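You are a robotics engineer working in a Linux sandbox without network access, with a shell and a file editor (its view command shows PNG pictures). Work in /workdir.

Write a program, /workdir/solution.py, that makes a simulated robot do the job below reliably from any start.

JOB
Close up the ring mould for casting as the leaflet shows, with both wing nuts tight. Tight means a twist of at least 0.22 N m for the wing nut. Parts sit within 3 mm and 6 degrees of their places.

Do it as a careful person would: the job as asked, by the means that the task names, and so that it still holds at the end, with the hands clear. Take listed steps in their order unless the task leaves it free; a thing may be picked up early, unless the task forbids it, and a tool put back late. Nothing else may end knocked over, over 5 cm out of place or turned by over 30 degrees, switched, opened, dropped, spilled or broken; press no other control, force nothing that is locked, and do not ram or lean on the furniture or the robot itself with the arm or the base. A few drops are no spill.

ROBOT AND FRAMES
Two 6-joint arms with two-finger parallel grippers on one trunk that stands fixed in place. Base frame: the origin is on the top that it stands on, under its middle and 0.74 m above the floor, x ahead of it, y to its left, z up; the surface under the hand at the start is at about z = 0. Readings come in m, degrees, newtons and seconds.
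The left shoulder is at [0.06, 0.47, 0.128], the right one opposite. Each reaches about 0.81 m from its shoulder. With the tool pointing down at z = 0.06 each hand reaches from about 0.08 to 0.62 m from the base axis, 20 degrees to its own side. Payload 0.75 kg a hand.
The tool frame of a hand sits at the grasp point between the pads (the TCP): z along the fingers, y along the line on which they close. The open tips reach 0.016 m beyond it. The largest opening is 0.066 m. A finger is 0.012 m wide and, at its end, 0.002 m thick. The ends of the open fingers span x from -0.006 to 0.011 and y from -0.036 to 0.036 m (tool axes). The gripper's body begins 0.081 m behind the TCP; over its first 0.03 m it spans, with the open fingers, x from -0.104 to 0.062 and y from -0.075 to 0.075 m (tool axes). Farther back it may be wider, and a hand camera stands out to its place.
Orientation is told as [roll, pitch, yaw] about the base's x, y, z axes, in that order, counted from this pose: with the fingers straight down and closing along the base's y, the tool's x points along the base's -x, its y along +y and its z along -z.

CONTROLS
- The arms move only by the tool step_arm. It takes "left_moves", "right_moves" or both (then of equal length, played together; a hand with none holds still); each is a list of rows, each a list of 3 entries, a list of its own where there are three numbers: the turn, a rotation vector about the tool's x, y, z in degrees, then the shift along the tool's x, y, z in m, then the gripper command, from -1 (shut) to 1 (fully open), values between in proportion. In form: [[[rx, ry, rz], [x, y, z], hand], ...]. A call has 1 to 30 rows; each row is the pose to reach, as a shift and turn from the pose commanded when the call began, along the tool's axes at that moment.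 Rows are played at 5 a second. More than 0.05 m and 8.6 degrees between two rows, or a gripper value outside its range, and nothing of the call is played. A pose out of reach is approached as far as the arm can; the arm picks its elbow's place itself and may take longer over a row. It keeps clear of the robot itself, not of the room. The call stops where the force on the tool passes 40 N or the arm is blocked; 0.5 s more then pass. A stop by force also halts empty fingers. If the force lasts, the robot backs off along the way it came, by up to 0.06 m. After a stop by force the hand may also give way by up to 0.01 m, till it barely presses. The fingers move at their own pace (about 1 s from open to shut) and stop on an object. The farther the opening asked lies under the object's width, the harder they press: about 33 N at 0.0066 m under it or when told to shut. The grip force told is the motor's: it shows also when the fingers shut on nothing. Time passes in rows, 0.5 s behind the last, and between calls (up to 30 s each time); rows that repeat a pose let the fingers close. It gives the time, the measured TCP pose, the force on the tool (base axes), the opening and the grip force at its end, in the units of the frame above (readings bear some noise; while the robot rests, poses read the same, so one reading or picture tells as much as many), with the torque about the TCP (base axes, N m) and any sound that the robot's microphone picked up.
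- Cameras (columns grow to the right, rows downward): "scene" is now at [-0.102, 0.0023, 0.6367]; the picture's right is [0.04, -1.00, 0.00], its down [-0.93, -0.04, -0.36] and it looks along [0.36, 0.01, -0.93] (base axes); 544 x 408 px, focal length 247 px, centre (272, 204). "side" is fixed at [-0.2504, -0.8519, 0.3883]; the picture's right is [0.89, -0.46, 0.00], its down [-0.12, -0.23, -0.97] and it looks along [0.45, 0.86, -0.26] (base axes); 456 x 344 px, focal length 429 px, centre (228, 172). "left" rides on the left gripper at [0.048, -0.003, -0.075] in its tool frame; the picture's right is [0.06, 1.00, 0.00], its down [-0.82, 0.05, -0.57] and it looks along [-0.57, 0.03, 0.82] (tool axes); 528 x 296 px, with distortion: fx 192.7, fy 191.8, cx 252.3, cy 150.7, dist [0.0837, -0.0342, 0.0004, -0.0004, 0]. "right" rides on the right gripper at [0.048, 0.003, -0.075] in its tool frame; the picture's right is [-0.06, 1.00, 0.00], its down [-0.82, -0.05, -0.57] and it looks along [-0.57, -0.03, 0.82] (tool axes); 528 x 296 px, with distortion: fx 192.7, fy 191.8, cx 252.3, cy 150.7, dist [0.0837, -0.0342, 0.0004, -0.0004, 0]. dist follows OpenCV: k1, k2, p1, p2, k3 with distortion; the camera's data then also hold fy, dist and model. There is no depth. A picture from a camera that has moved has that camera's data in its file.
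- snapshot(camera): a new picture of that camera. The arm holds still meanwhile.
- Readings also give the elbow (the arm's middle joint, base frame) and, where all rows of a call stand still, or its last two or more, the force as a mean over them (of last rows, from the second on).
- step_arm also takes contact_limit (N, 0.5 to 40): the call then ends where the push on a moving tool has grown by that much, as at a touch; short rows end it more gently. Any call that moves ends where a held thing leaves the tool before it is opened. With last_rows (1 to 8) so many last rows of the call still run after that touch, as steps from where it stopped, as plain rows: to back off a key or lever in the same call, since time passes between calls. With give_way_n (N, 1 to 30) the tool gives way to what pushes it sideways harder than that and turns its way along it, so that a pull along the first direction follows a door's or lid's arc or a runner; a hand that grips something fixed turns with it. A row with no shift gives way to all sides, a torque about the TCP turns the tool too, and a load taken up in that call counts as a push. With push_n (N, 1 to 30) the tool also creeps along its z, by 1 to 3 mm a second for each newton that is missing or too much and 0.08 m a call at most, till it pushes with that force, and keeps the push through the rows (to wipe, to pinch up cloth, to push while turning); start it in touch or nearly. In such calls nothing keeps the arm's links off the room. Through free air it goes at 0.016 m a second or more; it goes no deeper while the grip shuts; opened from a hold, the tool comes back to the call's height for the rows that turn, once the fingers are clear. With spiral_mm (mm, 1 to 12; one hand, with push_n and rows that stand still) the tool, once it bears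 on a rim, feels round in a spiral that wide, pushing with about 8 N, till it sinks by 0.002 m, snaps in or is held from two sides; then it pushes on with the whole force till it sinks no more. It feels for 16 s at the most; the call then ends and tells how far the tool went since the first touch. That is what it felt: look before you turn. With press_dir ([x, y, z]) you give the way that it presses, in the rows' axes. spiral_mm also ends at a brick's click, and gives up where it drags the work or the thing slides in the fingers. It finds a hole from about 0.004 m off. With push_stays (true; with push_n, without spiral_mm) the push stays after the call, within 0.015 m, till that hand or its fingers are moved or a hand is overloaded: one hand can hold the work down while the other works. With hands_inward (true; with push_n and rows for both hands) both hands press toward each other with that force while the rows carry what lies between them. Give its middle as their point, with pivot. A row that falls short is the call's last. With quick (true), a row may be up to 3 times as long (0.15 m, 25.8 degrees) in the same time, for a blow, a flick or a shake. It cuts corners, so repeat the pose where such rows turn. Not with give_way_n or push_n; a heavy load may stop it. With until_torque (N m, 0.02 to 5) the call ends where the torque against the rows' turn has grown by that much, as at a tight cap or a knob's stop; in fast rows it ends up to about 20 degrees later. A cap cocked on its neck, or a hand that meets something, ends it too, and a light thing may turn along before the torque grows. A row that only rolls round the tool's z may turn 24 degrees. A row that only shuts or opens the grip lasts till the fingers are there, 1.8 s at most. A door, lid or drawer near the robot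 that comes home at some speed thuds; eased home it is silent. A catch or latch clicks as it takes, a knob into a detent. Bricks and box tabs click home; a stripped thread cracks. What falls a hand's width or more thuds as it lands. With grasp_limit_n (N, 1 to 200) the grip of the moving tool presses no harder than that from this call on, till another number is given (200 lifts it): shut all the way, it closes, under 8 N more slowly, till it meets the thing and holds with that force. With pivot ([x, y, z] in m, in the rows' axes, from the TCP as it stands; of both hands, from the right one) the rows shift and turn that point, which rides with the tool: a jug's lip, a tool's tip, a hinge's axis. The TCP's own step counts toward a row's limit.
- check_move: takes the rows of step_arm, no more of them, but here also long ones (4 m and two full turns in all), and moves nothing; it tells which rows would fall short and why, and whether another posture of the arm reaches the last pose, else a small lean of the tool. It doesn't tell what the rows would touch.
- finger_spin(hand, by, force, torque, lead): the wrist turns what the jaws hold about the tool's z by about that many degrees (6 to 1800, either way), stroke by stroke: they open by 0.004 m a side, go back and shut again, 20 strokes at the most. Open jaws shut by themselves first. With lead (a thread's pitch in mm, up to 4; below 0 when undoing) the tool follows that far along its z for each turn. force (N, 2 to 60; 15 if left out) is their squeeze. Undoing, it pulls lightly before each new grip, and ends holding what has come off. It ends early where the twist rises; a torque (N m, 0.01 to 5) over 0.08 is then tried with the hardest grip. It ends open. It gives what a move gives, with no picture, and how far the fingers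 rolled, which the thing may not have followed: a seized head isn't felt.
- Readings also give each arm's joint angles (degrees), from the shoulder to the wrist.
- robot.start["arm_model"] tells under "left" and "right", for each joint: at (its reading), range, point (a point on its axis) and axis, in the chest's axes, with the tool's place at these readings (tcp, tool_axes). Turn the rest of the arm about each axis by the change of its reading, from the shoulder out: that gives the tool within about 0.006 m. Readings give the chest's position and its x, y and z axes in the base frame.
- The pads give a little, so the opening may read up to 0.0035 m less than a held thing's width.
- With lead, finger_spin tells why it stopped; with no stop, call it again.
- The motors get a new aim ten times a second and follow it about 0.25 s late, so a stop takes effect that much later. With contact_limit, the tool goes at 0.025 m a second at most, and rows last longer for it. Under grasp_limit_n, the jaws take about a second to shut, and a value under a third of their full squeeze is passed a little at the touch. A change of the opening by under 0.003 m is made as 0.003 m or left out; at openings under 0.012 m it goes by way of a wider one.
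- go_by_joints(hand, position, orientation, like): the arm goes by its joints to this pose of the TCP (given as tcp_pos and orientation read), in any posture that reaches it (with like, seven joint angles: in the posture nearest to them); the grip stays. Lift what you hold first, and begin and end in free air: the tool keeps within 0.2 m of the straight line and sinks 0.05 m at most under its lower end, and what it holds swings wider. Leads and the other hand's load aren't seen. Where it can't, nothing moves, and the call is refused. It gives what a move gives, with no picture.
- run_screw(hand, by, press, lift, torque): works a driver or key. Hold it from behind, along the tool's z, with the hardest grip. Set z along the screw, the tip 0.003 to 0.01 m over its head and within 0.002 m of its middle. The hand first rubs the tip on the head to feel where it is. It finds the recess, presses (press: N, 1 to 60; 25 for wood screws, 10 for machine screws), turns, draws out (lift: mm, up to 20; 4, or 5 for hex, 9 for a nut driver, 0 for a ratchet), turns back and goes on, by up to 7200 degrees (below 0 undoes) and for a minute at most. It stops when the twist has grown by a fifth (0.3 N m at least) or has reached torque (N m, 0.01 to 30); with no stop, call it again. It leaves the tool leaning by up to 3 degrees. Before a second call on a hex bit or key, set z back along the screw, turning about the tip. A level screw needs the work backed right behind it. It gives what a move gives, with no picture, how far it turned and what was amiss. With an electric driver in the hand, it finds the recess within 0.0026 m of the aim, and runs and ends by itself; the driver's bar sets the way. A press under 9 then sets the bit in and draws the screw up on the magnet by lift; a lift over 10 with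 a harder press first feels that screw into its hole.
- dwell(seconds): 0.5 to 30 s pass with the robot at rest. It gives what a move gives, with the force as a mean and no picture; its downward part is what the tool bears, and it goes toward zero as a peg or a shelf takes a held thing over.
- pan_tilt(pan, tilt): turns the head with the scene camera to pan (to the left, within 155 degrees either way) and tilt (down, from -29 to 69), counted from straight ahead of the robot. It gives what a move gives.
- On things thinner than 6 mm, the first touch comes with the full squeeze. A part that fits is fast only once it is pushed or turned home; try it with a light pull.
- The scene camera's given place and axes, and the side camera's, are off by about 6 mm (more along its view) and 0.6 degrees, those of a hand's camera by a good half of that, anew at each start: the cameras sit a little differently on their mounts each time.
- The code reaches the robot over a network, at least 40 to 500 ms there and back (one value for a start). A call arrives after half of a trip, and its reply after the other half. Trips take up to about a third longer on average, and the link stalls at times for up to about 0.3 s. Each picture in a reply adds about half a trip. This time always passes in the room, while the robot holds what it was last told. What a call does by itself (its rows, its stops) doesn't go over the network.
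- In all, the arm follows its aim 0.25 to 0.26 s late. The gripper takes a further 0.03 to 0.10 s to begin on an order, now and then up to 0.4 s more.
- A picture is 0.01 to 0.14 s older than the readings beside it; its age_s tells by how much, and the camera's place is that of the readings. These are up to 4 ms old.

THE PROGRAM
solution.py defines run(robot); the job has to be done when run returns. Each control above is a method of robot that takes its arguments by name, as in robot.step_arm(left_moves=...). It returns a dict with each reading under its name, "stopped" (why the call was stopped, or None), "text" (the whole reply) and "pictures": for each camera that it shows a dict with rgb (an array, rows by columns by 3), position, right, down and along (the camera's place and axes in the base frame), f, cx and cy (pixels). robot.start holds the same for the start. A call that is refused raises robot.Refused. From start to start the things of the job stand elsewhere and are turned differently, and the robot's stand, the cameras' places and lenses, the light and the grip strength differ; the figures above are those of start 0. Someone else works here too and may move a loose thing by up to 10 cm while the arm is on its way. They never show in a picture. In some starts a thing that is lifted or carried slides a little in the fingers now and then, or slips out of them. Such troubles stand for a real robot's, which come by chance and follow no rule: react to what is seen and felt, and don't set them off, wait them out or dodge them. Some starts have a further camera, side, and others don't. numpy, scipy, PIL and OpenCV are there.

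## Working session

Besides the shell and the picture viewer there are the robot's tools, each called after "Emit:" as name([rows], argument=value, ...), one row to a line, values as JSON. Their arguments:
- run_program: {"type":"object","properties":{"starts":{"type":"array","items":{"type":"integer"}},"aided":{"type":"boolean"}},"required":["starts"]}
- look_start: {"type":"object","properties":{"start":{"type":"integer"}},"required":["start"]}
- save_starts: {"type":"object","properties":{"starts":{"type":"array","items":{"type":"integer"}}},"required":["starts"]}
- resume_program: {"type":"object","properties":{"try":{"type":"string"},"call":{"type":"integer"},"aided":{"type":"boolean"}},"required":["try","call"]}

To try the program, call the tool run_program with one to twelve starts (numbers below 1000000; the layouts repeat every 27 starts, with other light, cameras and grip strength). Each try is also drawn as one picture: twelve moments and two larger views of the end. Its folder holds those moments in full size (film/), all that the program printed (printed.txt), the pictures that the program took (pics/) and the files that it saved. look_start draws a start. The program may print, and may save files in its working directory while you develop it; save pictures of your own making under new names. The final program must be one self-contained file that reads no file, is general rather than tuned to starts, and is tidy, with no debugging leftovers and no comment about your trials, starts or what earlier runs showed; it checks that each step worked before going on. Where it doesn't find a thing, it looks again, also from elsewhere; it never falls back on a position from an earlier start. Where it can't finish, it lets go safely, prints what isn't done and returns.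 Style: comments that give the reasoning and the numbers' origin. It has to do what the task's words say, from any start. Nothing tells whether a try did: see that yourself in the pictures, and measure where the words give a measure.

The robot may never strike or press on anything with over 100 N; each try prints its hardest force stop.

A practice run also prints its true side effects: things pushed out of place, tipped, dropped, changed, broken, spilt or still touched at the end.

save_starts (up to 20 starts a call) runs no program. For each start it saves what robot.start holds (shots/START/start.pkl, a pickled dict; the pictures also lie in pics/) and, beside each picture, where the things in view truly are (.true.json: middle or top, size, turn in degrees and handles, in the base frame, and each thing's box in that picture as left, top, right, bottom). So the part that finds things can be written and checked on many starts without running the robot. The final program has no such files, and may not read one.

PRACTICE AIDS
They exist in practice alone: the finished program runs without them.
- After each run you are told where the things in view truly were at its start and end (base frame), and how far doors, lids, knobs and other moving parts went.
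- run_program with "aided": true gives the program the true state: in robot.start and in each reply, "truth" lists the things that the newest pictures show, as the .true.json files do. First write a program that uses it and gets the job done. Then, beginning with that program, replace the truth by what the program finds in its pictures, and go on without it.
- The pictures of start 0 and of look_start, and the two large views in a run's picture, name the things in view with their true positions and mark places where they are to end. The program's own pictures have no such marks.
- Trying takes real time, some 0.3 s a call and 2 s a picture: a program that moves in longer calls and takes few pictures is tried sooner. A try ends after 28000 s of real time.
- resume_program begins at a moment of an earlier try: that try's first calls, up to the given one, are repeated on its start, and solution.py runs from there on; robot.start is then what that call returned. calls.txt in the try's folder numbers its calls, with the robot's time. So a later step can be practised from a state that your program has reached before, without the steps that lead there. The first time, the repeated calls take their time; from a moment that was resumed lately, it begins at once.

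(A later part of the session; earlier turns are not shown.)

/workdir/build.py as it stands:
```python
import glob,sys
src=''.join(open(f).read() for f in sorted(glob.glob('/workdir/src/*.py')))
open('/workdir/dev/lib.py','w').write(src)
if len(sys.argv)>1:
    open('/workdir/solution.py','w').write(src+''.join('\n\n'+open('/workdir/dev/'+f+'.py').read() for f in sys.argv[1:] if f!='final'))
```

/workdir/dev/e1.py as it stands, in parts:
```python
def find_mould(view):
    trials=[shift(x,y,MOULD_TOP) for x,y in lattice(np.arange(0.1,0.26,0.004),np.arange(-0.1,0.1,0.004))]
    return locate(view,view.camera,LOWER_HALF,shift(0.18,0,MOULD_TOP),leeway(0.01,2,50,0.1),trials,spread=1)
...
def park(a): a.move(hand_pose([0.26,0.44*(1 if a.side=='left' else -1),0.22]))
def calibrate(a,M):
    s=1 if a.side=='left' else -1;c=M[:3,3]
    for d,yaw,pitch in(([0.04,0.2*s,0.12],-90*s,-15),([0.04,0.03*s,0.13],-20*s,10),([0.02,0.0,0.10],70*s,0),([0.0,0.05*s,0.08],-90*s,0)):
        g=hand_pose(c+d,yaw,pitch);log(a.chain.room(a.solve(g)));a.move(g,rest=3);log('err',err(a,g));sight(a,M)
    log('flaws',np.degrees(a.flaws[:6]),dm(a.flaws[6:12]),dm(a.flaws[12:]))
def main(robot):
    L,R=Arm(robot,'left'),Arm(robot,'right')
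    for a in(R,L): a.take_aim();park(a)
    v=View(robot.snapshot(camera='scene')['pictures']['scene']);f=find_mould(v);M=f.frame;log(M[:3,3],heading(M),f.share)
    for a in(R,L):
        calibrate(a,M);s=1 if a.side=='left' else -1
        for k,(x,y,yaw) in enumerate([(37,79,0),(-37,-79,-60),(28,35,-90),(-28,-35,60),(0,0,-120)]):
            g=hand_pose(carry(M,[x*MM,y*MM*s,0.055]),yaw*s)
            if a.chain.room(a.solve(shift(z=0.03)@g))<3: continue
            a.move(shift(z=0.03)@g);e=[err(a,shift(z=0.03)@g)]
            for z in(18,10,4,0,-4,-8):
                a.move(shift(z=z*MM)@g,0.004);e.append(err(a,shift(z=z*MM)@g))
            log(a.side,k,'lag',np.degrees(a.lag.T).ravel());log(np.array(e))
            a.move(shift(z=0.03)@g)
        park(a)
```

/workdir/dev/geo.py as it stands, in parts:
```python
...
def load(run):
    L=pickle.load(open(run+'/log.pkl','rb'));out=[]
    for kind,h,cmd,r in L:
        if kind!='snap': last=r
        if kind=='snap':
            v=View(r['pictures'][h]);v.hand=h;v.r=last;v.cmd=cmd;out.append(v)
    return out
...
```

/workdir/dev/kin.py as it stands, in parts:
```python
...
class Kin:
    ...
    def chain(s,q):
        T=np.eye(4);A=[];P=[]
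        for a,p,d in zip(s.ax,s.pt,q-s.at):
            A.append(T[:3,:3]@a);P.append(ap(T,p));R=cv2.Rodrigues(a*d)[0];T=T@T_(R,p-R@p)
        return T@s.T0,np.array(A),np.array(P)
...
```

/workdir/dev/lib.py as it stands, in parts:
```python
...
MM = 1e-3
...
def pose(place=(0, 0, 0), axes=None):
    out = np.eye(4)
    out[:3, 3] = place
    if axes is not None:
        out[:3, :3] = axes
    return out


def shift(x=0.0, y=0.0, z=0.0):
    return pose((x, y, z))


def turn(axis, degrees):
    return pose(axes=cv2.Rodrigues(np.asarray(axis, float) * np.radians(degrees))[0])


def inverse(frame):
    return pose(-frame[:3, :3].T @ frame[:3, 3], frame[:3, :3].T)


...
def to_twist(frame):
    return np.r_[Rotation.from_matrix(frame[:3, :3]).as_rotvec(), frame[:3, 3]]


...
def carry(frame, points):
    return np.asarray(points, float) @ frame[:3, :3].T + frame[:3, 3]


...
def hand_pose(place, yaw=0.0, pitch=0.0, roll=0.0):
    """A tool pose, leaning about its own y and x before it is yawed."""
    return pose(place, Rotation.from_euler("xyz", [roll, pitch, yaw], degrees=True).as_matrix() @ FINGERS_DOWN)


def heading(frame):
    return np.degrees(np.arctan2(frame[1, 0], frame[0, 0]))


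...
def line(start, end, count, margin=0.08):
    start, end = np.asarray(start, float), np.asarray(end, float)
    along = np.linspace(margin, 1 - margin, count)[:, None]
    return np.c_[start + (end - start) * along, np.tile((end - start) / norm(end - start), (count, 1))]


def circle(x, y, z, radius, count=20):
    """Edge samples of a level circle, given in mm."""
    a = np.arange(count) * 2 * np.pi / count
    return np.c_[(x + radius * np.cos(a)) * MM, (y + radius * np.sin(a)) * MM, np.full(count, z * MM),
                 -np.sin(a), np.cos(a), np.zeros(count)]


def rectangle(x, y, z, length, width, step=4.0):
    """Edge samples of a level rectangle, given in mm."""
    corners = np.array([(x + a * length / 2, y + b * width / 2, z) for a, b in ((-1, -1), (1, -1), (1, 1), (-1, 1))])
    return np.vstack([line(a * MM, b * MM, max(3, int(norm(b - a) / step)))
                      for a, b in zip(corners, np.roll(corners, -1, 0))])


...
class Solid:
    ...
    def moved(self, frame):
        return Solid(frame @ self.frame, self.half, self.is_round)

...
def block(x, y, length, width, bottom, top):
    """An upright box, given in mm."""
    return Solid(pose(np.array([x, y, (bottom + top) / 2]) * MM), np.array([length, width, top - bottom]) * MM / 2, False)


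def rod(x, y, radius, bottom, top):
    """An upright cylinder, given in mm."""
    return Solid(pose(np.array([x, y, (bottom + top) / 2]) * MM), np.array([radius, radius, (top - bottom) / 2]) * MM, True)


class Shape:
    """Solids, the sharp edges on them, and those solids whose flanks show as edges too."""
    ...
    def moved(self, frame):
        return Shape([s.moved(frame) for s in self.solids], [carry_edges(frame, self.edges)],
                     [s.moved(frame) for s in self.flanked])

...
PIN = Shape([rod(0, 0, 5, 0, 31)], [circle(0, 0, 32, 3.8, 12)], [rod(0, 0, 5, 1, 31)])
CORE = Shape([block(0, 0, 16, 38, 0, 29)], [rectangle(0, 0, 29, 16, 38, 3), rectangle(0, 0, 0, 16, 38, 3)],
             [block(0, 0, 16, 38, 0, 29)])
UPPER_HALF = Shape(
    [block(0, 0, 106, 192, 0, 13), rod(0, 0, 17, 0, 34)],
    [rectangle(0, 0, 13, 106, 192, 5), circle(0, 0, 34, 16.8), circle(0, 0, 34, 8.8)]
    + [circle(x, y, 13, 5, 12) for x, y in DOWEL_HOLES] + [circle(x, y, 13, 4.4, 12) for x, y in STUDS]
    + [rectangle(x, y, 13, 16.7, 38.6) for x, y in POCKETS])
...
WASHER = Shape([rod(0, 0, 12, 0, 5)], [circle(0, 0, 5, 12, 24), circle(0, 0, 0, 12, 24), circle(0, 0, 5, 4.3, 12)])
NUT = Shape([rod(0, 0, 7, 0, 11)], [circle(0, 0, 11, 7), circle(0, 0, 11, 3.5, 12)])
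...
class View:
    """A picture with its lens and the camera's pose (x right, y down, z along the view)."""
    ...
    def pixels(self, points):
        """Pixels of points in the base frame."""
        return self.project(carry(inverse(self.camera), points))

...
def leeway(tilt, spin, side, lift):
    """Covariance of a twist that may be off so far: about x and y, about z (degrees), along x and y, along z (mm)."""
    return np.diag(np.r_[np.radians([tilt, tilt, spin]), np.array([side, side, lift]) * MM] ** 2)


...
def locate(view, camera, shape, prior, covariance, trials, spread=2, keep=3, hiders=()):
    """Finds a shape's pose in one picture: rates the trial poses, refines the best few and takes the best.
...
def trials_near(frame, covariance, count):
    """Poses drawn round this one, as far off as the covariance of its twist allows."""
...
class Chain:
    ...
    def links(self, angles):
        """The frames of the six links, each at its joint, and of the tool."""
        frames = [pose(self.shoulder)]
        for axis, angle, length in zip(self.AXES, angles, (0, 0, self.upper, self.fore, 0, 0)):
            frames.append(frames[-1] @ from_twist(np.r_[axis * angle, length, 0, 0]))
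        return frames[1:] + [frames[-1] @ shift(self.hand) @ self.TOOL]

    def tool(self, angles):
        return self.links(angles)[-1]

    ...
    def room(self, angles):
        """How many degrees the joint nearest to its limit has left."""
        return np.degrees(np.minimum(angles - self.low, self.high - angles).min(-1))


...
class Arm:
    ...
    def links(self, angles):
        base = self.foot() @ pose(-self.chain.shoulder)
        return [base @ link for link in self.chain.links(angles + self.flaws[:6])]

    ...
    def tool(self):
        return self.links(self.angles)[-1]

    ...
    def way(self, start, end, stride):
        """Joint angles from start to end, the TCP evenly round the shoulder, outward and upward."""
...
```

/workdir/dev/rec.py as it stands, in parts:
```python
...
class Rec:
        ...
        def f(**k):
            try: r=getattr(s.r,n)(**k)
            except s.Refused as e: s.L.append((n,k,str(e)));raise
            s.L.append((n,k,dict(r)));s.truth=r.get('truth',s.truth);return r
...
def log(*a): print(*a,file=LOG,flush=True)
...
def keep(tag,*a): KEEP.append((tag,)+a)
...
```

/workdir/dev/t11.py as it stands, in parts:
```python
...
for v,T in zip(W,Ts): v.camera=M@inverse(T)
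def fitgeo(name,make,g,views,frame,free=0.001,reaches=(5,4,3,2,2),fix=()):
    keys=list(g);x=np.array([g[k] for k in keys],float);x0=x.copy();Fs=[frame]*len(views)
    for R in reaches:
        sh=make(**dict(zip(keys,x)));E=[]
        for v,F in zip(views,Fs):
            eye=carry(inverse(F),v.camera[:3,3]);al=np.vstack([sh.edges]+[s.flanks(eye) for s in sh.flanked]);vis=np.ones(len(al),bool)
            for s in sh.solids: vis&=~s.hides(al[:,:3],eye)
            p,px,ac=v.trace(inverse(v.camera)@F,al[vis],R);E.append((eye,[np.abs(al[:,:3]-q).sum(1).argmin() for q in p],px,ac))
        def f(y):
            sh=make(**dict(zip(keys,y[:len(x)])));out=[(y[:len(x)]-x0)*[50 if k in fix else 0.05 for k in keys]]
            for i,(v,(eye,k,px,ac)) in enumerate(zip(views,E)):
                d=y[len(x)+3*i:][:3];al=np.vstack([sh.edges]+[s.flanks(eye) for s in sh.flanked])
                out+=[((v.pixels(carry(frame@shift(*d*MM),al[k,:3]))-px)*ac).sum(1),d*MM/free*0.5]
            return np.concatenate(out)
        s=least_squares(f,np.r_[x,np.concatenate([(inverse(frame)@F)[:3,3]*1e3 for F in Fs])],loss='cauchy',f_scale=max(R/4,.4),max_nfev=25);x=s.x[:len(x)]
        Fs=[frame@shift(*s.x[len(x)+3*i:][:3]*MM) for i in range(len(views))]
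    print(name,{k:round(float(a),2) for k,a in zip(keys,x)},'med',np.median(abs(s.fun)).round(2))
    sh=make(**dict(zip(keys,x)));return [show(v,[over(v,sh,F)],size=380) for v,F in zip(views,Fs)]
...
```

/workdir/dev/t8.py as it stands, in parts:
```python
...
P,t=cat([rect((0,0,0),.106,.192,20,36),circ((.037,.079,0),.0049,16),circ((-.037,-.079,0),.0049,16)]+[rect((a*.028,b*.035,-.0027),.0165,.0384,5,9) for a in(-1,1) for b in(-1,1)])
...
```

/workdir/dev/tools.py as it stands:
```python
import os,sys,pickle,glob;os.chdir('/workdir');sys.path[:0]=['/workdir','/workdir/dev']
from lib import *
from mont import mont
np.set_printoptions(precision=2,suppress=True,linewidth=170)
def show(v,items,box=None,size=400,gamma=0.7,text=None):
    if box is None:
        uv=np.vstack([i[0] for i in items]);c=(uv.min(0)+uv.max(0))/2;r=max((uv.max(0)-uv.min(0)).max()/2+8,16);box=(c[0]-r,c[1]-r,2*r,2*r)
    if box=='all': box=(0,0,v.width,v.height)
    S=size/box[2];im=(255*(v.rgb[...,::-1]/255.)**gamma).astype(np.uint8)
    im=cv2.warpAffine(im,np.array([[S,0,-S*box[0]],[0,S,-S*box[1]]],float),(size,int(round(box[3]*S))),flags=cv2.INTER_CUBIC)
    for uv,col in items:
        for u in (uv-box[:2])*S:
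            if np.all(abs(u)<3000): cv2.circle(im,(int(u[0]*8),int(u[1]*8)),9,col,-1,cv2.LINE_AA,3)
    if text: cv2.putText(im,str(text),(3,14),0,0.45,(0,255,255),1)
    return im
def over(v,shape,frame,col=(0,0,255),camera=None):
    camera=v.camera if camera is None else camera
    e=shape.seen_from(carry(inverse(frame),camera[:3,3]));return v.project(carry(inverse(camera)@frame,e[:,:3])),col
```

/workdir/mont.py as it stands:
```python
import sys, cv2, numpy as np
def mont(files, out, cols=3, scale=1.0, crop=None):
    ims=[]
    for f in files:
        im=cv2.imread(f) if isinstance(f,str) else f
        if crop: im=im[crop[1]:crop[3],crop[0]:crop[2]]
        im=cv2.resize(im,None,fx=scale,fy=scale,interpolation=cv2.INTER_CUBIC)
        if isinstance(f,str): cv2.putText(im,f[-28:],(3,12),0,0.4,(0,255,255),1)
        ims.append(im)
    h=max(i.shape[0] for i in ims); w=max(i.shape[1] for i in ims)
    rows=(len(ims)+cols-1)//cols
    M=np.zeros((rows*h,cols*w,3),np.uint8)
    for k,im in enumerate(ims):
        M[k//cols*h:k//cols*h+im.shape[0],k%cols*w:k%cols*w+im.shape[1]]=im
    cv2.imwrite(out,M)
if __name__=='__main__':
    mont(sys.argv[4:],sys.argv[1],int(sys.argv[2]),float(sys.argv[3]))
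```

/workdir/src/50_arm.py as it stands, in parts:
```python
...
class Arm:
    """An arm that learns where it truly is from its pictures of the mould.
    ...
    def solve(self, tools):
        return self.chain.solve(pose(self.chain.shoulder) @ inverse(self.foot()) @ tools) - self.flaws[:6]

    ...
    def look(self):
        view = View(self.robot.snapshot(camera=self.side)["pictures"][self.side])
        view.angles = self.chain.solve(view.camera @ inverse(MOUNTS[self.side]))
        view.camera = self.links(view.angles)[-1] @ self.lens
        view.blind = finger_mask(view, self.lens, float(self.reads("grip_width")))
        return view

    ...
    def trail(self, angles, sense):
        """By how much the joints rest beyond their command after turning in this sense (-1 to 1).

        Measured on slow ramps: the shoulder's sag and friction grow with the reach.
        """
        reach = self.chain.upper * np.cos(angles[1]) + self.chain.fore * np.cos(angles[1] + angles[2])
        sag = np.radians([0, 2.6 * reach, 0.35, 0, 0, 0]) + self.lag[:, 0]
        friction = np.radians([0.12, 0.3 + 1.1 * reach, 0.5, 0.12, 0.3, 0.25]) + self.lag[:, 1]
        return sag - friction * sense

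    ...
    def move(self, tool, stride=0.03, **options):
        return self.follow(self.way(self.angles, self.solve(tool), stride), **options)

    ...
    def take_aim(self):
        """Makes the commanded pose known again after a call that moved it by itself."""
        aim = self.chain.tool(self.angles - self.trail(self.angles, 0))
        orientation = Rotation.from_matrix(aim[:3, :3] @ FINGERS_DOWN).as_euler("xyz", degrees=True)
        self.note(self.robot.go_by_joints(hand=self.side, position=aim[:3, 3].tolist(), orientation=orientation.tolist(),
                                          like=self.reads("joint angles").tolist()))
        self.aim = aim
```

```bash
cd /workdir; cat runs/008_start1/log.txt | head -100
```

```text
[ 0.2  -0.    0.03] 0.08882707303649585 0.9803149606299213
48.050936558160004
err [ 0.2  -0.29  0.02  2.31  1.27  0.08]
  mould [ -1.79  -4.11   6.53 -11.69  -8.43 -12.17] sd [ 2.5   2.67  3.02 20.6  15.81 13.41] 1.0 0.25
31.491697602678364
err [-0.18 -0.17 -0.02 -0.19 -0.74 -0.46]
  mould [ 0.11  0.42  0.19  1.02  0.34 -0.43] sd [0.35 0.73 0.36 2.53 1.52 2.68] 0.99 0.23
37.9373170255063
err [ 0.01  0.15 -0.23 -0.28 -0.38  1.37]
  mould [-0.03  0.02 -0.1  -0.02  0.31  0.08] sd [0.25 0.45 0.18 0.75 0.61 0.71] 0.99 0.28
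50.54642793876283
err [-0.02  0.27 -0.    0.99 -0.01 -2.12]
  mould [-0.05  0.1  -0.04  0.38  0.21 -0.21] sd [0.2  0.31 0.17 0.46 0.5  0.49] 0.97 0.35
flaws [-0.64 -0.19  0.02  3.29  0.47  4.73] [ 0.   -0.04 -0.45  1.17 -3.67  0.62] [-0.02  0.03  0.01 -0.03 -0.02 -0.01]
right 0 lag [-0.06 -0.15  0.25 -0.09 -0.21 -0.14  0.07 -0.08 -0.08  0.1  -0.03 -0.06]
[[-0.18  0.24 -0.14  0.58 -0.78  0.18]
 [-0.19  0.2  -0.24  0.82 -0.11  0.48]
 [ 0.1   0.1  -0.24  0.06 -0.45 -1.32]
 [ 0.2   0.09 -0.08 -0.47  0.04  0.49]
 [ 0.19  0.08 -0.11 -0.42 -0.27  0.69]
 [-0.4  -0.1   0.13  0.12 -0.43 -2.07]
 [-0.09 -0.28  0.11  0.38  0.34  0.62]]
right 1 lag [ 0.07 -0.2   0.09 -0.19  0.15 -0.08  0.05 -0.01 -0.12  0.11 -0.09 -0.04]
[[ 0.15  0.2   0.25 -3.46  0.58  0.42]
 [-0.1  -0.11 -0.12  1.22 -0.81 -1.94]
 [ 0.25 -0.06 -0.16  0.44  0.5   3.18]
 [ 0.07  0.02 -0.15  0.35 -0.18 -0.11]
 [-0.32  0.1   0.04  0.35 -0.56 -0.9 ]
 [-0.32  0.1   0.01 -0.05 -0.66  0.5 ]
 [ 0.18 -0.03  0.06  0.39  0.83  2.99]]
right 2 lag [-0.05 -0.17  0.15 -0.15 -0.06 -0.14  0.03 -0.01 -0.13  0.09 -0.07 -0.08]
[[-0.01  0.17 -0.18  1.29 -0.7  -0.92]
 [ 0.38 -0.02 -0.31 -0.07 -0.24  0.36]
 [ 0.28  0.04 -0.08  0.01  0.26 -0.02]
 [-0.22 -0.21 -0.11  0.05  0.1  -0.88]
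 [-0.25  0.18 -0.12 -0.73  0.75  0.49]
 [ 0.08 -0.01  0.22  0.05  0.73  0.97]
 [ 0.05  0.08 -0.12 -0.21 -0.26 -0.01]]
right 3 lag [-0.04 -0.11  0.1  -0.11  0.04 -0.09  0.03 -0.03 -0.15  0.1  -0.11 -0.06]
[[-0.04  0.13 -0.04 -0.41  0.37 -0.11]
 [-0.18  0.14 -0.05 -0.57 -0.61  0.29]
 [ 0.16 -0.01 -0.04 -0.08  0.39 -0.43]
 [ 0.02  0.01 -0.1  -0.14  0.19 -0.93]
 [-0.04  0.09 -0.13 -0.23 -0.39 -0.22]
 [ 0.02 -0.   -0.05 -0.1  -0.    0.97]
 [-0.05  0.07 -0.2  -0.16  0.01 -0.51]]
right 4 lag [ 0.06 -0.1   0.21 -0.05  0.    0.11  0.04 -0.02 -0.26  0.1  -0.25 -0.13]
[[ 0.18  0.06 -0.29 -0.13  0.44 -0.18]
 [ 0.14  0.12  0.   -0.25 -0.15  0.73]
 [-0.01  0.13 -0.07 -0.18  0.05 -0.27]
 [ 0.13  0.09 -0.03 -0.22 -0.05  0.33]
 [-0.01  0.1  -0.07  0.12  0.05 -0.77]
 [-0.36 -0.28  0.32  0.13 -0.21 -0.75]
 [ 0.03 -0.   -0.05 -1.5  -0.27 -1.18]]
47.95036870047638
err [ 0.2   0.1  -0.13  1.11 -0.63 -0.52]
  mould [ 1.3   2.71  1.83  1.09  9.97 -4.24] sd [ 2.51  2.66  3.03 20.6  15.81 13.39] 1.0 0.39
28.09579856000685
err [ 0.02 -0.06  0.05 -0.06  0.57  1.58]
  mould [ 0.22  0.1  -0.21 -2.6   0.09 -1.15] sd [0.39 0.74 0.37 2.12 1.5  2.58] 0.97 0.32
32.699185359873184
err [-0.26  0.06  0.1   0.28 -0.51 -0.84]
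  mould [-0.11  0.23 -0.03  0.42  0.03 -0.05] sd [0.27 0.43 0.18 0.79 0.63 0.73] 0.98 0.25
50.59142673709262
err [0.18 0.11 0.33 0.16 0.06 0.28]
  mould [ 0.14  0.   -0.01  0.09  0.19 -0.26] sd [0.2  0.3  0.16 0.43 0.48 0.46] 0.92 0.38
flaws [-0.29 -0.22 -0.02  1.36 -2.2   1.25] [-0.13  0.13 -0.2  -6.76 -3.95 -0.27] [-0.11 -0.06  0.    0.1  -0.11 -0.04]
left 0 lag [ 0.04 -0.18 -0.    0.03  0.01  0.02  0.04 -0.1  -0.16 -0.   -0.1  -0.09]
[[ 0.04 -0.12 -0.07 -1.07  0.59 -0.17]
 [-0.05  0.08 -0.21  0.62  0.73 -0.29]
 [ 0.04 -0.1  -0.24  0.26 -0.16  0.43]
 [-0.07 -0.19  0.04  0.22 -0.71  0.95]
 [ 0.03  0.01 -0.08  0.12 -0.32  0.61]
 [-0.08  0.02  0.01  0.19 -0.55  0.52]
 [-0.08  0.02 -0.01 -0.12  0.01  0.42]]
left 1 lag [-0.07 -0.32  0.32  0.03 -0.2   0.1   0.02  0.02 -0.51 -0.   -0.39 -0.01]
[[ 0.18  0.07 -0.13 -2.41 -0.83  0.02]
 [-0.02  0.03 -0.31  0.13  0.4  -0.56]
 [ 0.19  0.06 -0.05  0.13  1.34 -2.5 ]
 [-0.12 -0.01 -0.07  0.32  0.41 -0.35]
 [-0.34 -0.03 -0.08  0.51 -0.3   1.88]
 [-0.43 -0.08 -0.1   0.4  -0.43  1.3 ]
 [-0.17  0.08  0.1   0.3  -0.25  1.95]]
left 2 lag [ 0.05 -0.02 -0.55  0.05  0.61 -0.    0.02 -0.1  -0.5  -0.01 -0.4   0.02]
[[-0.26 -0.06  0.09  1.77 -1.07  2.52]
 [ 0.22  0.07  0.15  0.73 -0.07  0.45]
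 [ 0.22  0.08  0.13  0.2   0.18  1.15]
 [ 0.02 -0.01  0.09 -0.55  0.11 -0.22]
 [ 0.01 -0.01  0.07 -0.46 -0.01 -0.12]
 [ 0.11  0.09  0.07 -0.37  0.17 -0.04]
 [ 0.01 -0.    0.05 -0.2  -0.27 -0.12]]
left 3 lag [ 0.06 -0.13 -0.06  0.05 -0.01  0.14  0.03 -0.13 -0.38 -0.01 -0.22  0.01]
[[ 0.68  0.22 -0.04 -0.67  2.67 -3.75]
 [-0.2  -0.08  0.39  0.36 -0.9  -0.1 ]
 [-0.14 -0.   -0.03  0.05 -0.04  1.18]
 [-0.14  0.   -0.06 -0.07 -0.18  1.08]
 [-0.19 -0.08  0.02 -0.19  0.28  0.59]
 [-0.19 -0.08  0.01  0.09 -0.65  0.5 ]
 [ 0.26  0.13  0.01 -0.41  0.22 -2.38]]
left 4 lag [ 0.03 -0.07  0.04  0.06  0.02 -0.02  0.04  0.02 -0.22 -0.03 -0.2   0.03]
```

```bash
cd /workdir; sed -i 's/np.radians(\[0.12, 0.3 + 1.1 \* reach, 0.5, 0.12, 0.3, 0.25\])/np.radians([0.15, 0.22 + 1.1 * reach, 0.3, 0.15, 0.15, 0.2])/; s/\[0, 2.6 \* reach, 0.35, 0, 0, 0\]/[0, 2.4 * reach, 0.4, 0, 0, 0]/' src/50_arm.py
python3 - <<'E'
s=open('/workdir/dev/e1.py').read()
open('/workdir/dev/e0.py','w').write(s[:s.index('def main')]+'''
def setup(robot):
    L,R=Arm(robot,'left'),Arm(robot,'right')
    for a in(R,L): a.take_aim();park(a)
    v=View(robot.snapshot(camera='scene')['pictures']['scene']);f=find_mould(v);M=f.frame;log(M[:3,3],heading(M),f.share)
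    for a in(R,L): calibrate(a,M);a.move(shift(z=0.06)@a.tool);park(a)
    return L,R,M
''')
E
cat > dev/e2.py <<'E'
def main(robot):
    L,R,M=setup(robot)
    for a,P in((R,[('nut',.211,-.149,.01),('washer',.046,-.122,.003),('upper',.261,-.293,.02)]),(L,[('bush',.333,.277,.02),('core',.152,.241,.015),('pin',.11,.278,.015),('mould',.195,.079,.035)])):
        for n,x,y,z in P:
            az=np.degrees(np.arctan2(y-a.chain.shoulder[1],x-0.06))
            for yaw,pitch,d in((-130,0,0.0),(-45,0,0),(45,0,0),(130,0,0),(0,-25,0.03),(90,-25,0.03),(-90,-25,0.03)):
                top=z*2 if n!='mould' else .05
                g=hand_pose([x,y,max(top,0.02)+0.028],yaw+az,pitch)@shift(d*0,0,0)
                g=shift(*(g[:3,0]*[1,1,0]*d))@g
                if n=='washer' and pitch: continue
                if a.chain.room(a.solve(shift(z=0.03)@g))<3: log('skip',n,yaw,pitch);continue
                a.move(shift(z=0.03)@g,rest=0);a.move(g,rest=3);v=a.look();keep(n,v)
                a.move(shift(z=0.03)@g,rest=0)
        park(a)
    keep('M',M)
E
python3 - <<'E'
import sys;sys.path[:0]=['/workdir/dev']
from tools import *
print(hand_pose([0,0,0],0,-25))
E
```

```text
[[-0.91  0.    0.42  0.  ]
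 [ 0.    1.    0.    0.  ]
 [-0.42  0.   -0.91  0.  ]
 [ 0.    0.    0.    1.  ]]
```

```bash
cd /workdir; python3 build.py rec e0 e2
```

```text
(no output)
```

Emit:
run_program(starts=[1])

```text
start 1: the program ran to its end; ended at 443 s after 237 calls; force stops 0; side effects: none; picture: runs/009_start1/film.png
truly, at the start (base frame, m): dowel pin middle [0.11, 0.278, 0.016], turned 148.0 degrees; slot core middle [0.336, 0.17, 0.015], turned -22.0 degrees; slot core middle [0.152, 0.241, 0.015], turned 127.0 degrees; slot core middle [0.065, 0.24, 0.015], turned -68.0 degrees; slot core middle [0.089, 0.178, 0.015], turned 112.0 degrees; upper mould half middle [0.261, -0.293, 0.017], turned 41.0 degrees; pouring bush middle [0.333, 0.277, 0.02], turned 166.0 degrees; thick washer middle [0.046, -0.122, 0.003], turned -30.0 degrees; thick washer middle [0.039, 0.074, 0.003], turned -135.0 degrees; wing nut middle [0.1, 0.001, 0.011], turned 96.0 degrees; wing nut middle [0.211, -0.149, 0.011], turned -166.0 degrees; mould leaflet middle [0.492, 0.058, 0.133], turned -92.0 degrees; aluminium ingot middle [0.496, 0.42, 0.016], turned -2.0 degrees; aluminium ingot middle [0.501, 0.345, 0.016], turned 3.0 degrees; dowel holder middle [0.256, 0.27, 0.008], turned -90.0 degrees
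truly, at the end (base frame, m): dowel pin middle [0.11, 0.278, 0.016], turned 148.0 degrees; dowel pin middle [-0.005, 0.099, 0.016], turned -144.0 degrees; slot core middle [0.336, 0.17, 0.015], turned -22.0 degrees; slot core middle [0.152, 0.241, 0.015], turned 127.0 degrees; slot core middle [0.065, 0.24, 0.015], turned -68.0 degrees; slot core middle [0.089, 0.178, 0.015], turned 112.0 degrees; upper mould half middle [0.261, -0.293, 0.017], turned 41.0 degrees; pouring bush middle [0.333, 0.277, 0.02], turned 166.0 degrees; thick washer middle [0.046, -0.122, 0.003], turned -30.0 degrees; thick washer middle [0.039, 0.074, 0.003], turned -135.0 degrees; wing nut middle [0.1, 0.001, 0.011], turned 96.0 degrees; wing nut middle [0.211, -0.149, 0.011], turned -166.0 degrees; dowel holder middle [0.256, 0.27, 0.008], turned -90.0 degrees; raw rectangle ring middle [0.26, -0.675, 0.025], turned -90.0 degrees; raw d-ring middle [0.303, -0.675, 0.027], turned -90.0 degrees; raw slider middle [0.217, -0.675, 0.026], turned -90.0 degrees
```

```bash
cd /workdir; grep -v 'mould\|err' runs/009_start1/log.txt; cat >> dev/tools.py <<'E'
def unview(d):
    v=View.__new__(View);v.__dict__.update(d);return v
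def kept(run):
    return [tuple(unview(x) if isinstance(x,dict) and 'rgb' in x else x for x in k) for k in pickle.load(open(glob.glob('runs/%03d_*/keep.pkl'%run)[0] if isinstance(run,int) else run+'/keep.pkl','rb'))]
def crop(v,p,r=45,size=300,gamma=0.7,items=(),text=None):
    c=v.pixels(np.array(p,float));return show(v,list(items),(c[0]-r,c[1]-r,2*r,2*r),size,gamma,text)
E
cat > dev/t15.py <<'E'
from tools import *
K=kept(9);P=dict(nut=(.211,-.149,.01),washer=(.046,-.122,.003),upper=(.261,-.293,.02),bush=(.333,.277,.02),core=(.152,.241,.015),pin=(.11,.278,.015),mould=(.195,.079,.035))
ims=[crop(k[1],P[k[0]],50,250,0.5 if k[0] in('bush','washer') else .9) for k in K if k[0] in('nut','bush','core','pin','washer')]
mont(ims,'v/a.png',7)
E
python3 dev/t15.py
```

```text
[ 0.2  -0.    0.03] 0.0905154748822623 0.9803149606299213
48.050937611936156
31.412817631874105
37.93898711328247
50.570776259679604
flaws [-0.59 -0.11 -0.06  3.22  0.48  4.83] [ 0.02 -0.06 -0.41  1.49 -3.99  0.53] [-0.01  0.01  0.01 -0.01 -0.01 -0.01]
47.95034845361203
27.850027379260908
32.695355355107864
50.55011524398977
flaws [-0.22 -0.19 -0.16  1.45 -2.14  1.36] [-0.11  0.19 -0.15 -8.19 -4.05 -0.37] [-0.15 -0.03  0.01  0.05 -0.16 -0.04]
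```

View /workdir/v/a.png

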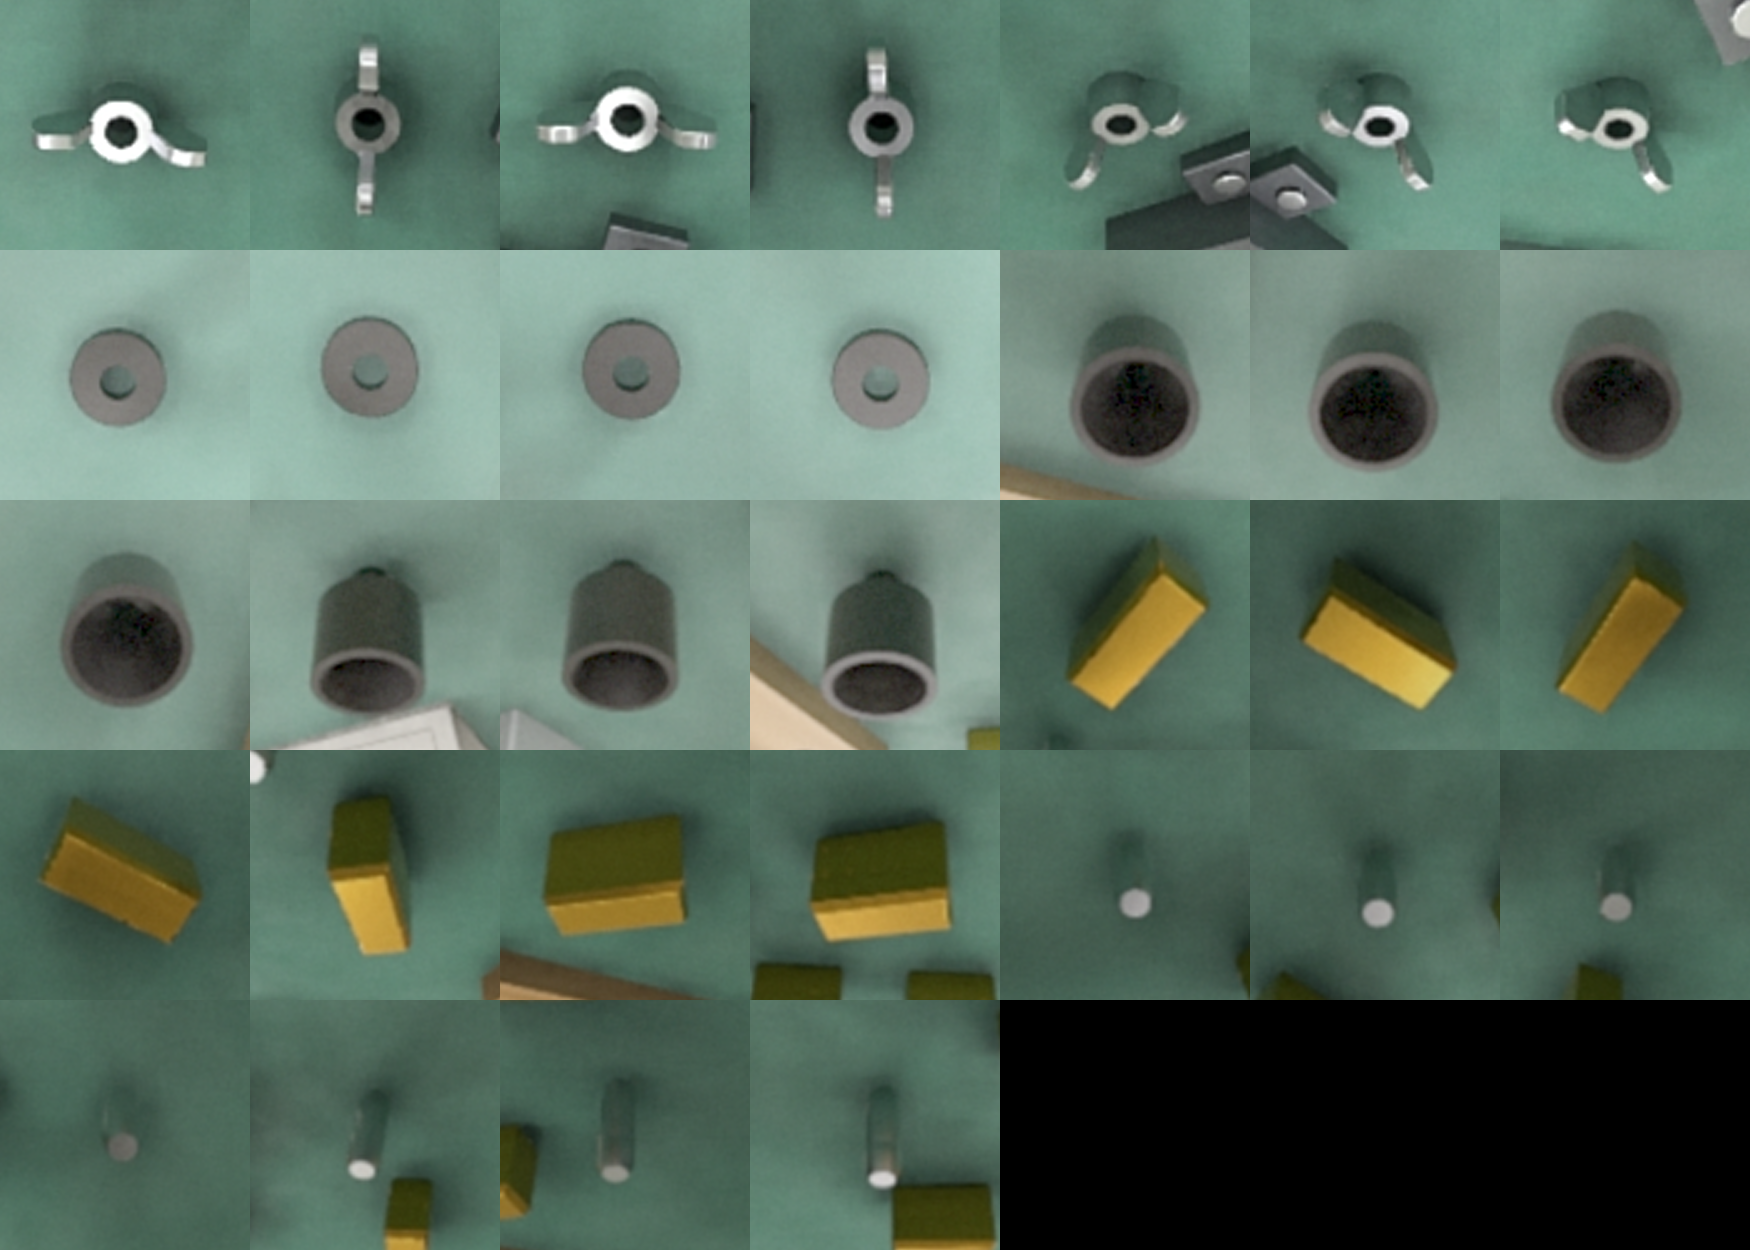

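```bash
cd /workdir; python3 - <<'E'
s=open('dev/t11.py').read()
open('dev/fg.py','w').write("from tools import *\nfrom scipy.optimize import least_squares\n"+s[s.index('def fitgeo'):s.index('ims=[]')])
E
cat > dev/t16.py <<'E'
from fg import *
K=kept(9);P=dict(nut=(.211,-.149,-166),washer=(.046,-.122,0),upper=(.261,-.293,41-90),bush=(.333,.277,0),core=(.152,.241,127-90),pin=(.11,.278,0))
M=K[-1][1];print(M[:3,3])
V={n:[k[1] for k in K if k[0]==n and len(k)==2] for n in list(P)+['mould']}
def rough(n,sh):
    F=shift(*P[n][:2])@turn(Z,P[n][2]);v=V[n][0];c=leeway(.1,2,5,0.5)
    f=locate(v,v.camera,sh,F,c,trials_near(F,c,1500));print(n,(f.frame[:3,3]-F[:3,3])*1e3,f.share);return pose(f.frame[:3,3]*[1,1,0],turn(Z,heading(f.frame))[:3,:3])
ims=[]
def nut(x,y,R,r,H): return Shape([rod(x,y,R,0,H)],[circle(x,y,H,R),circle(x,y,H,r,12)])
Fn=rough('nut',NUT);ims+=fitgeo('nut',nut,dict(x=0,y=0,R=7,r=3.5,H=11),V['nut'],Fn,free=3e-4)[3:5]
def washer(x,y,R,r,H): return Shape([rod(x,y,R,0,H)],[circle(x,y,H,R),circle(x,y,H,r,12)])
ims+=fitgeo('washer',washer,dict(x=0,y=0,R=12,r=4.5,H=5),V['washer'],rough('washer',WASHER),free=3e-4)[:1]
def bush(x,y,R,r,H): return Shape([rod(x,y,R,15,H)],[circle(x,y,H,R),circle(x,y,H,r)],[rod(x,y,R,15,H)])
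Fb=rough('bush',bush(0,0,16,13.5,40));ims+=fitgeo('bush',bush,dict(x=0,y=0,R=16,r=13.5,H=40),V['bush'],Fb,free=3e-4)[3:5]
def pin(x,y,r,H): return Shape([rod(x,y,5,1,H-1)],[circle(x,y,H,r,12)])
ims+=fitgeo('pin',pin,dict(x=0,y=0,r=4,H=32),V['pin'],rough('pin',PIN),free=3e-4)[3:5]
def core(x,y,a,l,w,H): return Shape([block(0,0,w,l,0,H)],[np.vstack([line(np.array([p*w/2,q*l/2,H])*MM,np.array([-q*w/2,p*l/2,H])*MM,8) for p,q in((1,1),(-1,1),(-1,-1),(1,-1))])]).moved(shift(x*MM,y*MM)@turn(Z,a))
Fc=rough('core',CORE);ims+=fitgeo('core',core,dict(x=0,y=0,a=0,l=37,w=15,H=29),V['core'],Fc,free=3e-4)[3:6]
def upper(x,y,a,t,R,H,r,hx,hy,hr,sy,sr,wl,ww,wx,wy):
    return Shape([block(0,0,106,192,0,t),rod(0,0,R,0,H)],[rectangle(0,0,t,106,192,6),circle(0,0,H,R),circle(0,0,H,r)]+[c for s in(-1,1) for c in(circle(s*hx,s*hy,t,hr,12),circle(0,s*sy,t,sr,12))]+[np.vstack([line(np.array([i*wx+p*ww/2,j*wy+q*wl/2,t])*MM,np.array([i*wx-q*ww/2,j*wy+p*wl/2,t])*MM,6) for p,q in((1,1),(-1,1),(-1,-1),(1,-1))]) for i in(-1,1) for j in(-1,1)]).moved(shift(x*MM,y*MM)@turn(Z,a))
ims+=fitgeo('upper',upper,dict(x=0,y=0,a=0,t=13,R=16.8,H=34,r=8.8,hx=37,hy=79,hr=5,sy=79,sr=4.4,wl=38.6,ww=16.7,wx=28,wy=35),V['upper'],rough('upper',UPPER_HALF),free=3e-4)[3:5]
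mont(ims,'v/a.png',4)
pickle.dump((Fn,Fb,Fc),open('dev/f9.pkl','wb'))
E
python3 dev/t16.py
```

```text
[ 0.2  -0.    0.03]
nut [-0.2  -1.54  0.5 ] 0.40625
nut {'x': -0.1, 'y': 0.12, 'R': 7.52, 'r': 3.89, 'H': 11.04} med 0.09
washer [-0.38 -2.16  0.22] 0.8125
washer {'x': 0.03, 'y': 0.23, 'R': 12.27, 'r': 4.59, 'H': 4.83} med 0.21
bush [-0.62 -2.73 -0.11] 0.9038461538461539
bush {'x': 0.75, 'y': 0.44, 'R': 15.79, 'r': 13.19, 'H': 41.43} med 0.16
pin [-0.9  -1.99 -0.12] 0.5416666666666666
pin {'x': 0.38, 'y': -0.31, 'r': 3.54, 'H': 32.92} med 0.07
core [ 0.19 -2.13 -1.35] 0.5797101449275363
core {'x': -0.25, 'y': -0.09, 'a': 0.23, 'l': 35.37, 'w': 13.52, 'H': 29.68} med 0.11
upper [-0.7  -1.45  0.3 ] 0.9624413145539906
upper {'x': 0.07, 'y': 0.01, 'a': 0.02, 't': 13.33, 'R': 18.03, 'H': 34.42, 'r': 8.42, 'hx': 36.95, 'hy': 78.87, 'hr': 5.25, 'sy': 78.91, 'sr': 4.54, 'wl': 38.83, 'ww': 16.85, 'wx': 27.95, 'wy': 34.96} med 0.1
```

View /workdir/v/a.png

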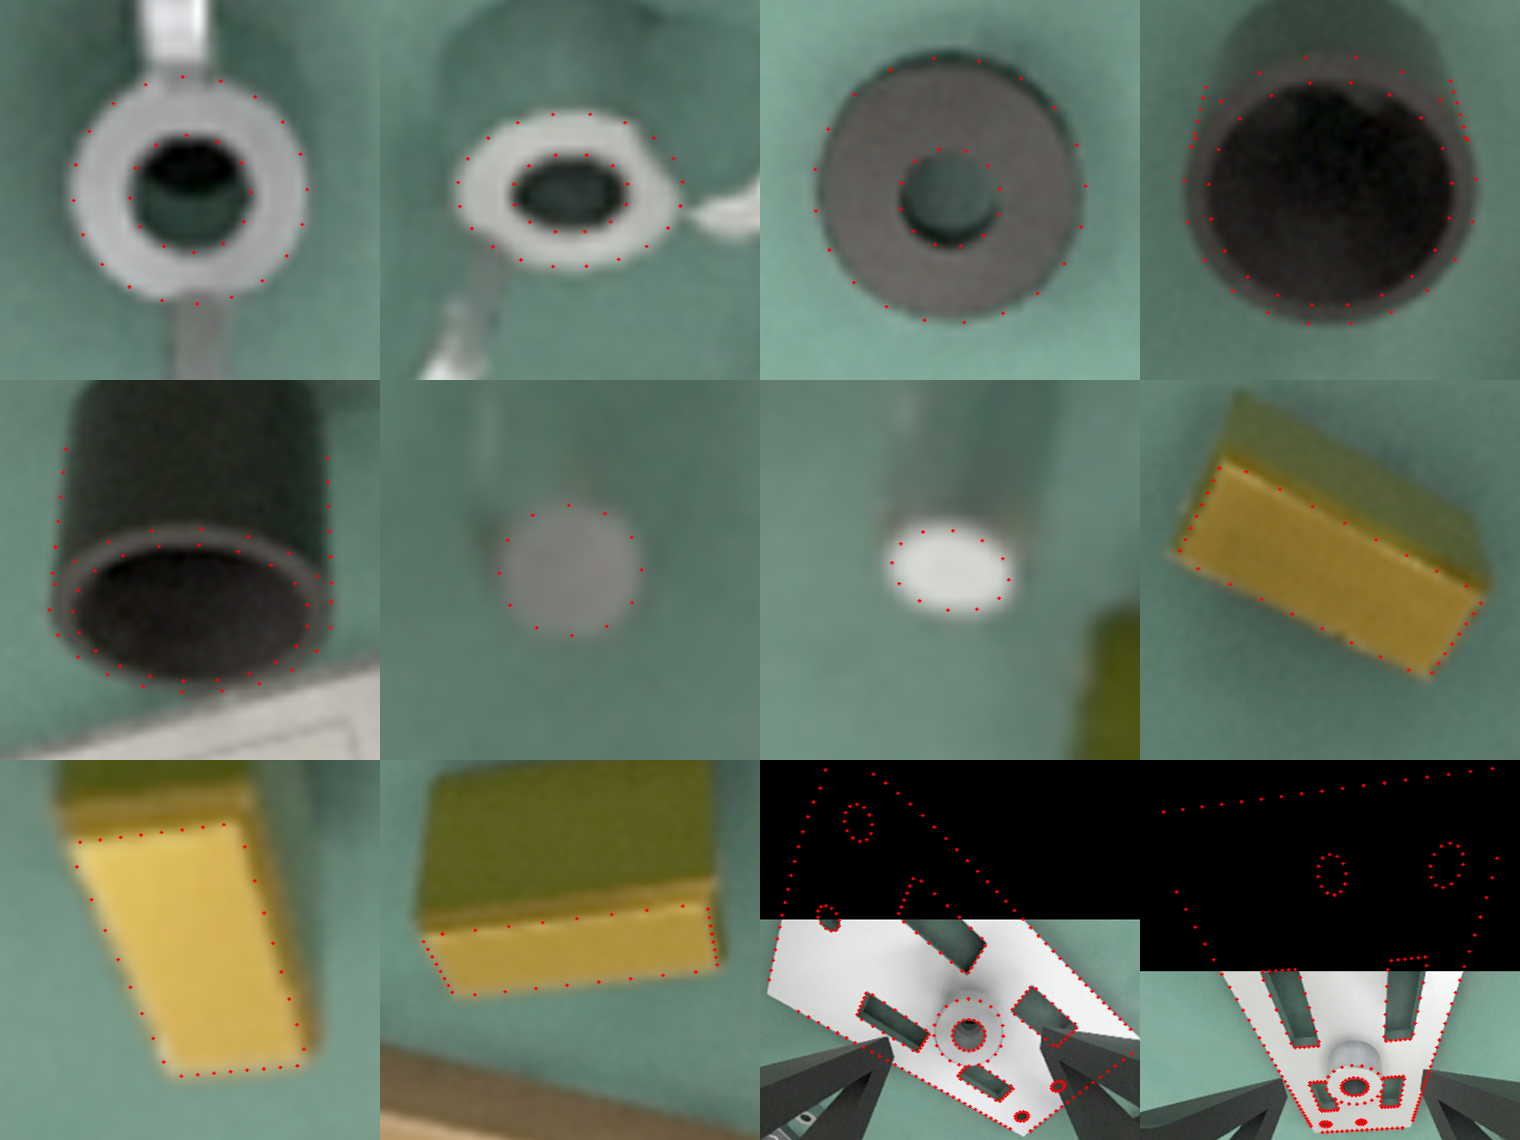

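```bash
cd /workdir; cat > dev/t17.py <<'E'
from tools import *
K=kept(9)
ims=[]
for k in K:
    if len(k)>1 and isinstance(k[1],View):
        v=k[1];p=v.pixels(np.array([0,0,0.03]));z=carry(inverse(v.camera),[0,0,.03])[2]
        if z>0.05 and 30<p[0]<500 and 15<p[1]<280 and v.blind[int(p[1]),int(p[0])]<.5:
            pts=np.vstack([circle(0,0,0,45,24)[:,:3],circle(0,0,40,45,24)[:,:3]]+[[[0,0,z]] for z in np.arange(0,.3,.02)])
            ims.append(show(v,[(v.pixels(pts),(0,0,255))],'all',600,text=str(v.camera[:3,3])))
print(len(ims));ims=ims[:8]+[cv2.imread('shots/0/pics/000_side.png')]
mont(ims,'v/a.png',3)
E
python3 dev/t17.py
```

```text
5
```

View /workdir/v/a.png

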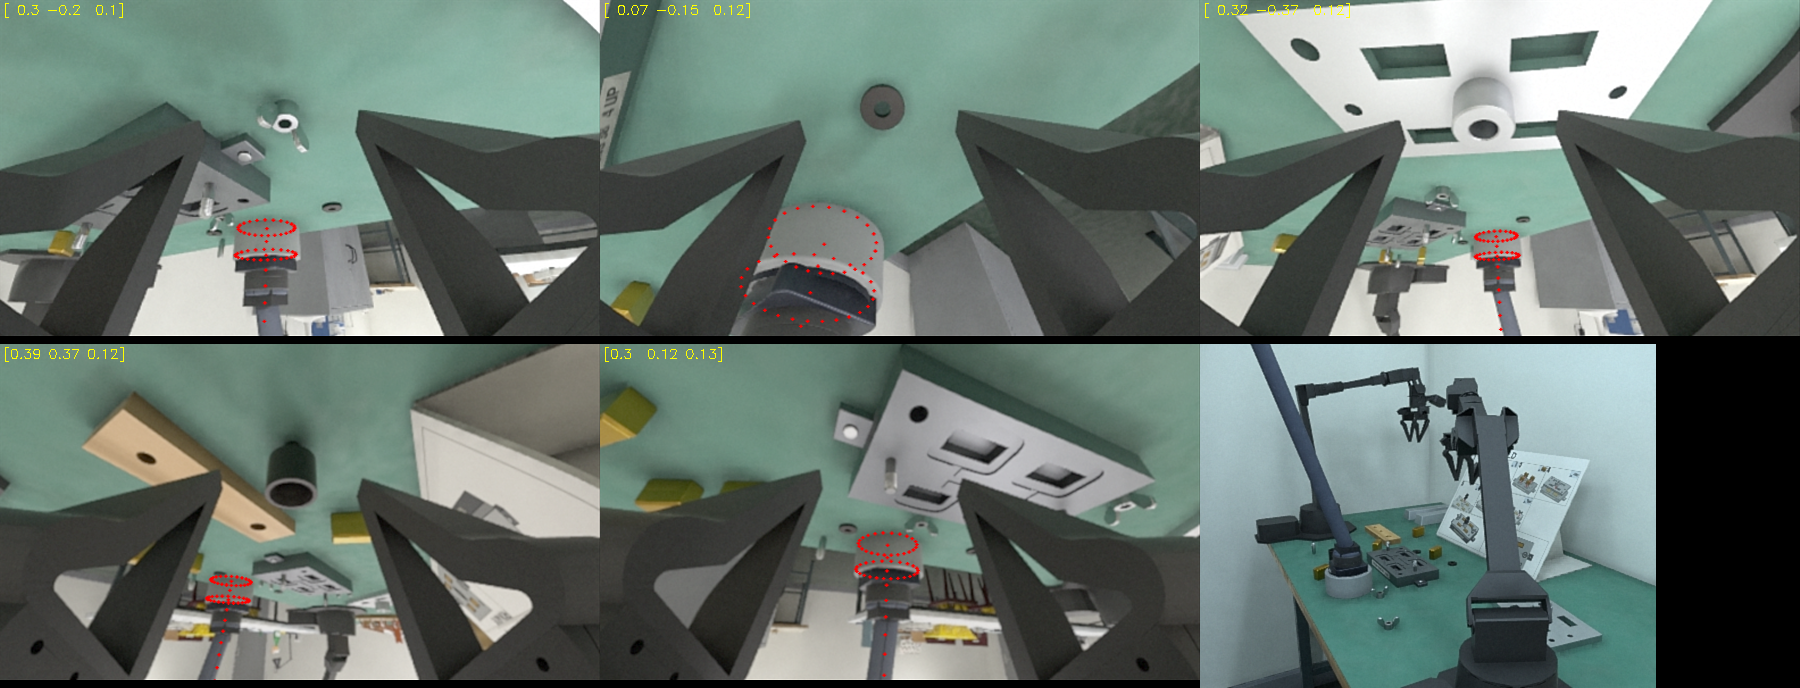

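```bash
cd /workdir; cat > dev/e3.py <<'E'
def probe(a,tool):
    up=shift(z=0.0)@tool
    q=a.way(a.angles,a.solve(tool),0.03)
    t=to_twist(inverse(a.aim)@a.chain.tool(a.solve(tool)))
    return a.robot.check_move(**{a.side+'_moves':[[np.degrees(t[:3]).tolist(),t[3:].tolist(),1]]})
def main(robot):
    L,R,M=setup(robot)
    keep('M',M)
    for p,yaw,pitch in(([0.02,-0.22,0.12],90,-45),([0.16,-0.12,0.12],140,-45)):
        g=hand_pose(p,yaw,pitch);log(R.chain.room(R.solve(g)))
        if R.chain.room(R.solve(g))>3: R.move(g,rest=3);keep('post',R.look())
    park(R)
    for yaw in(0,-90,-170,45):
        L.move(hand_pose([0.2,0.1,0.13],yaw),rest=3)
        R.move(hand_pose([0.2,-0.14,0.15],90,-50),rest=3);keep('hand',R.look(),L.links(L.angles))
    park(L);park(R)
    for yaw in(0,90,180,-90):
        R.move(hand_pose([0.0,-0.25,0.06],yaw if yaw!=180 else 170),rest=3)
        for y in(-.16,-.13,-.11,-.09,-.07):
            r=probe(R,hand_pose([0.0,y,0.04],yaw if yaw!=180 else 170));log(yaw,y,{k:v for k,v in r.items() if k!='pictures'})
E
python3 build.py rec e0 e3
```

```text
(no output)
```

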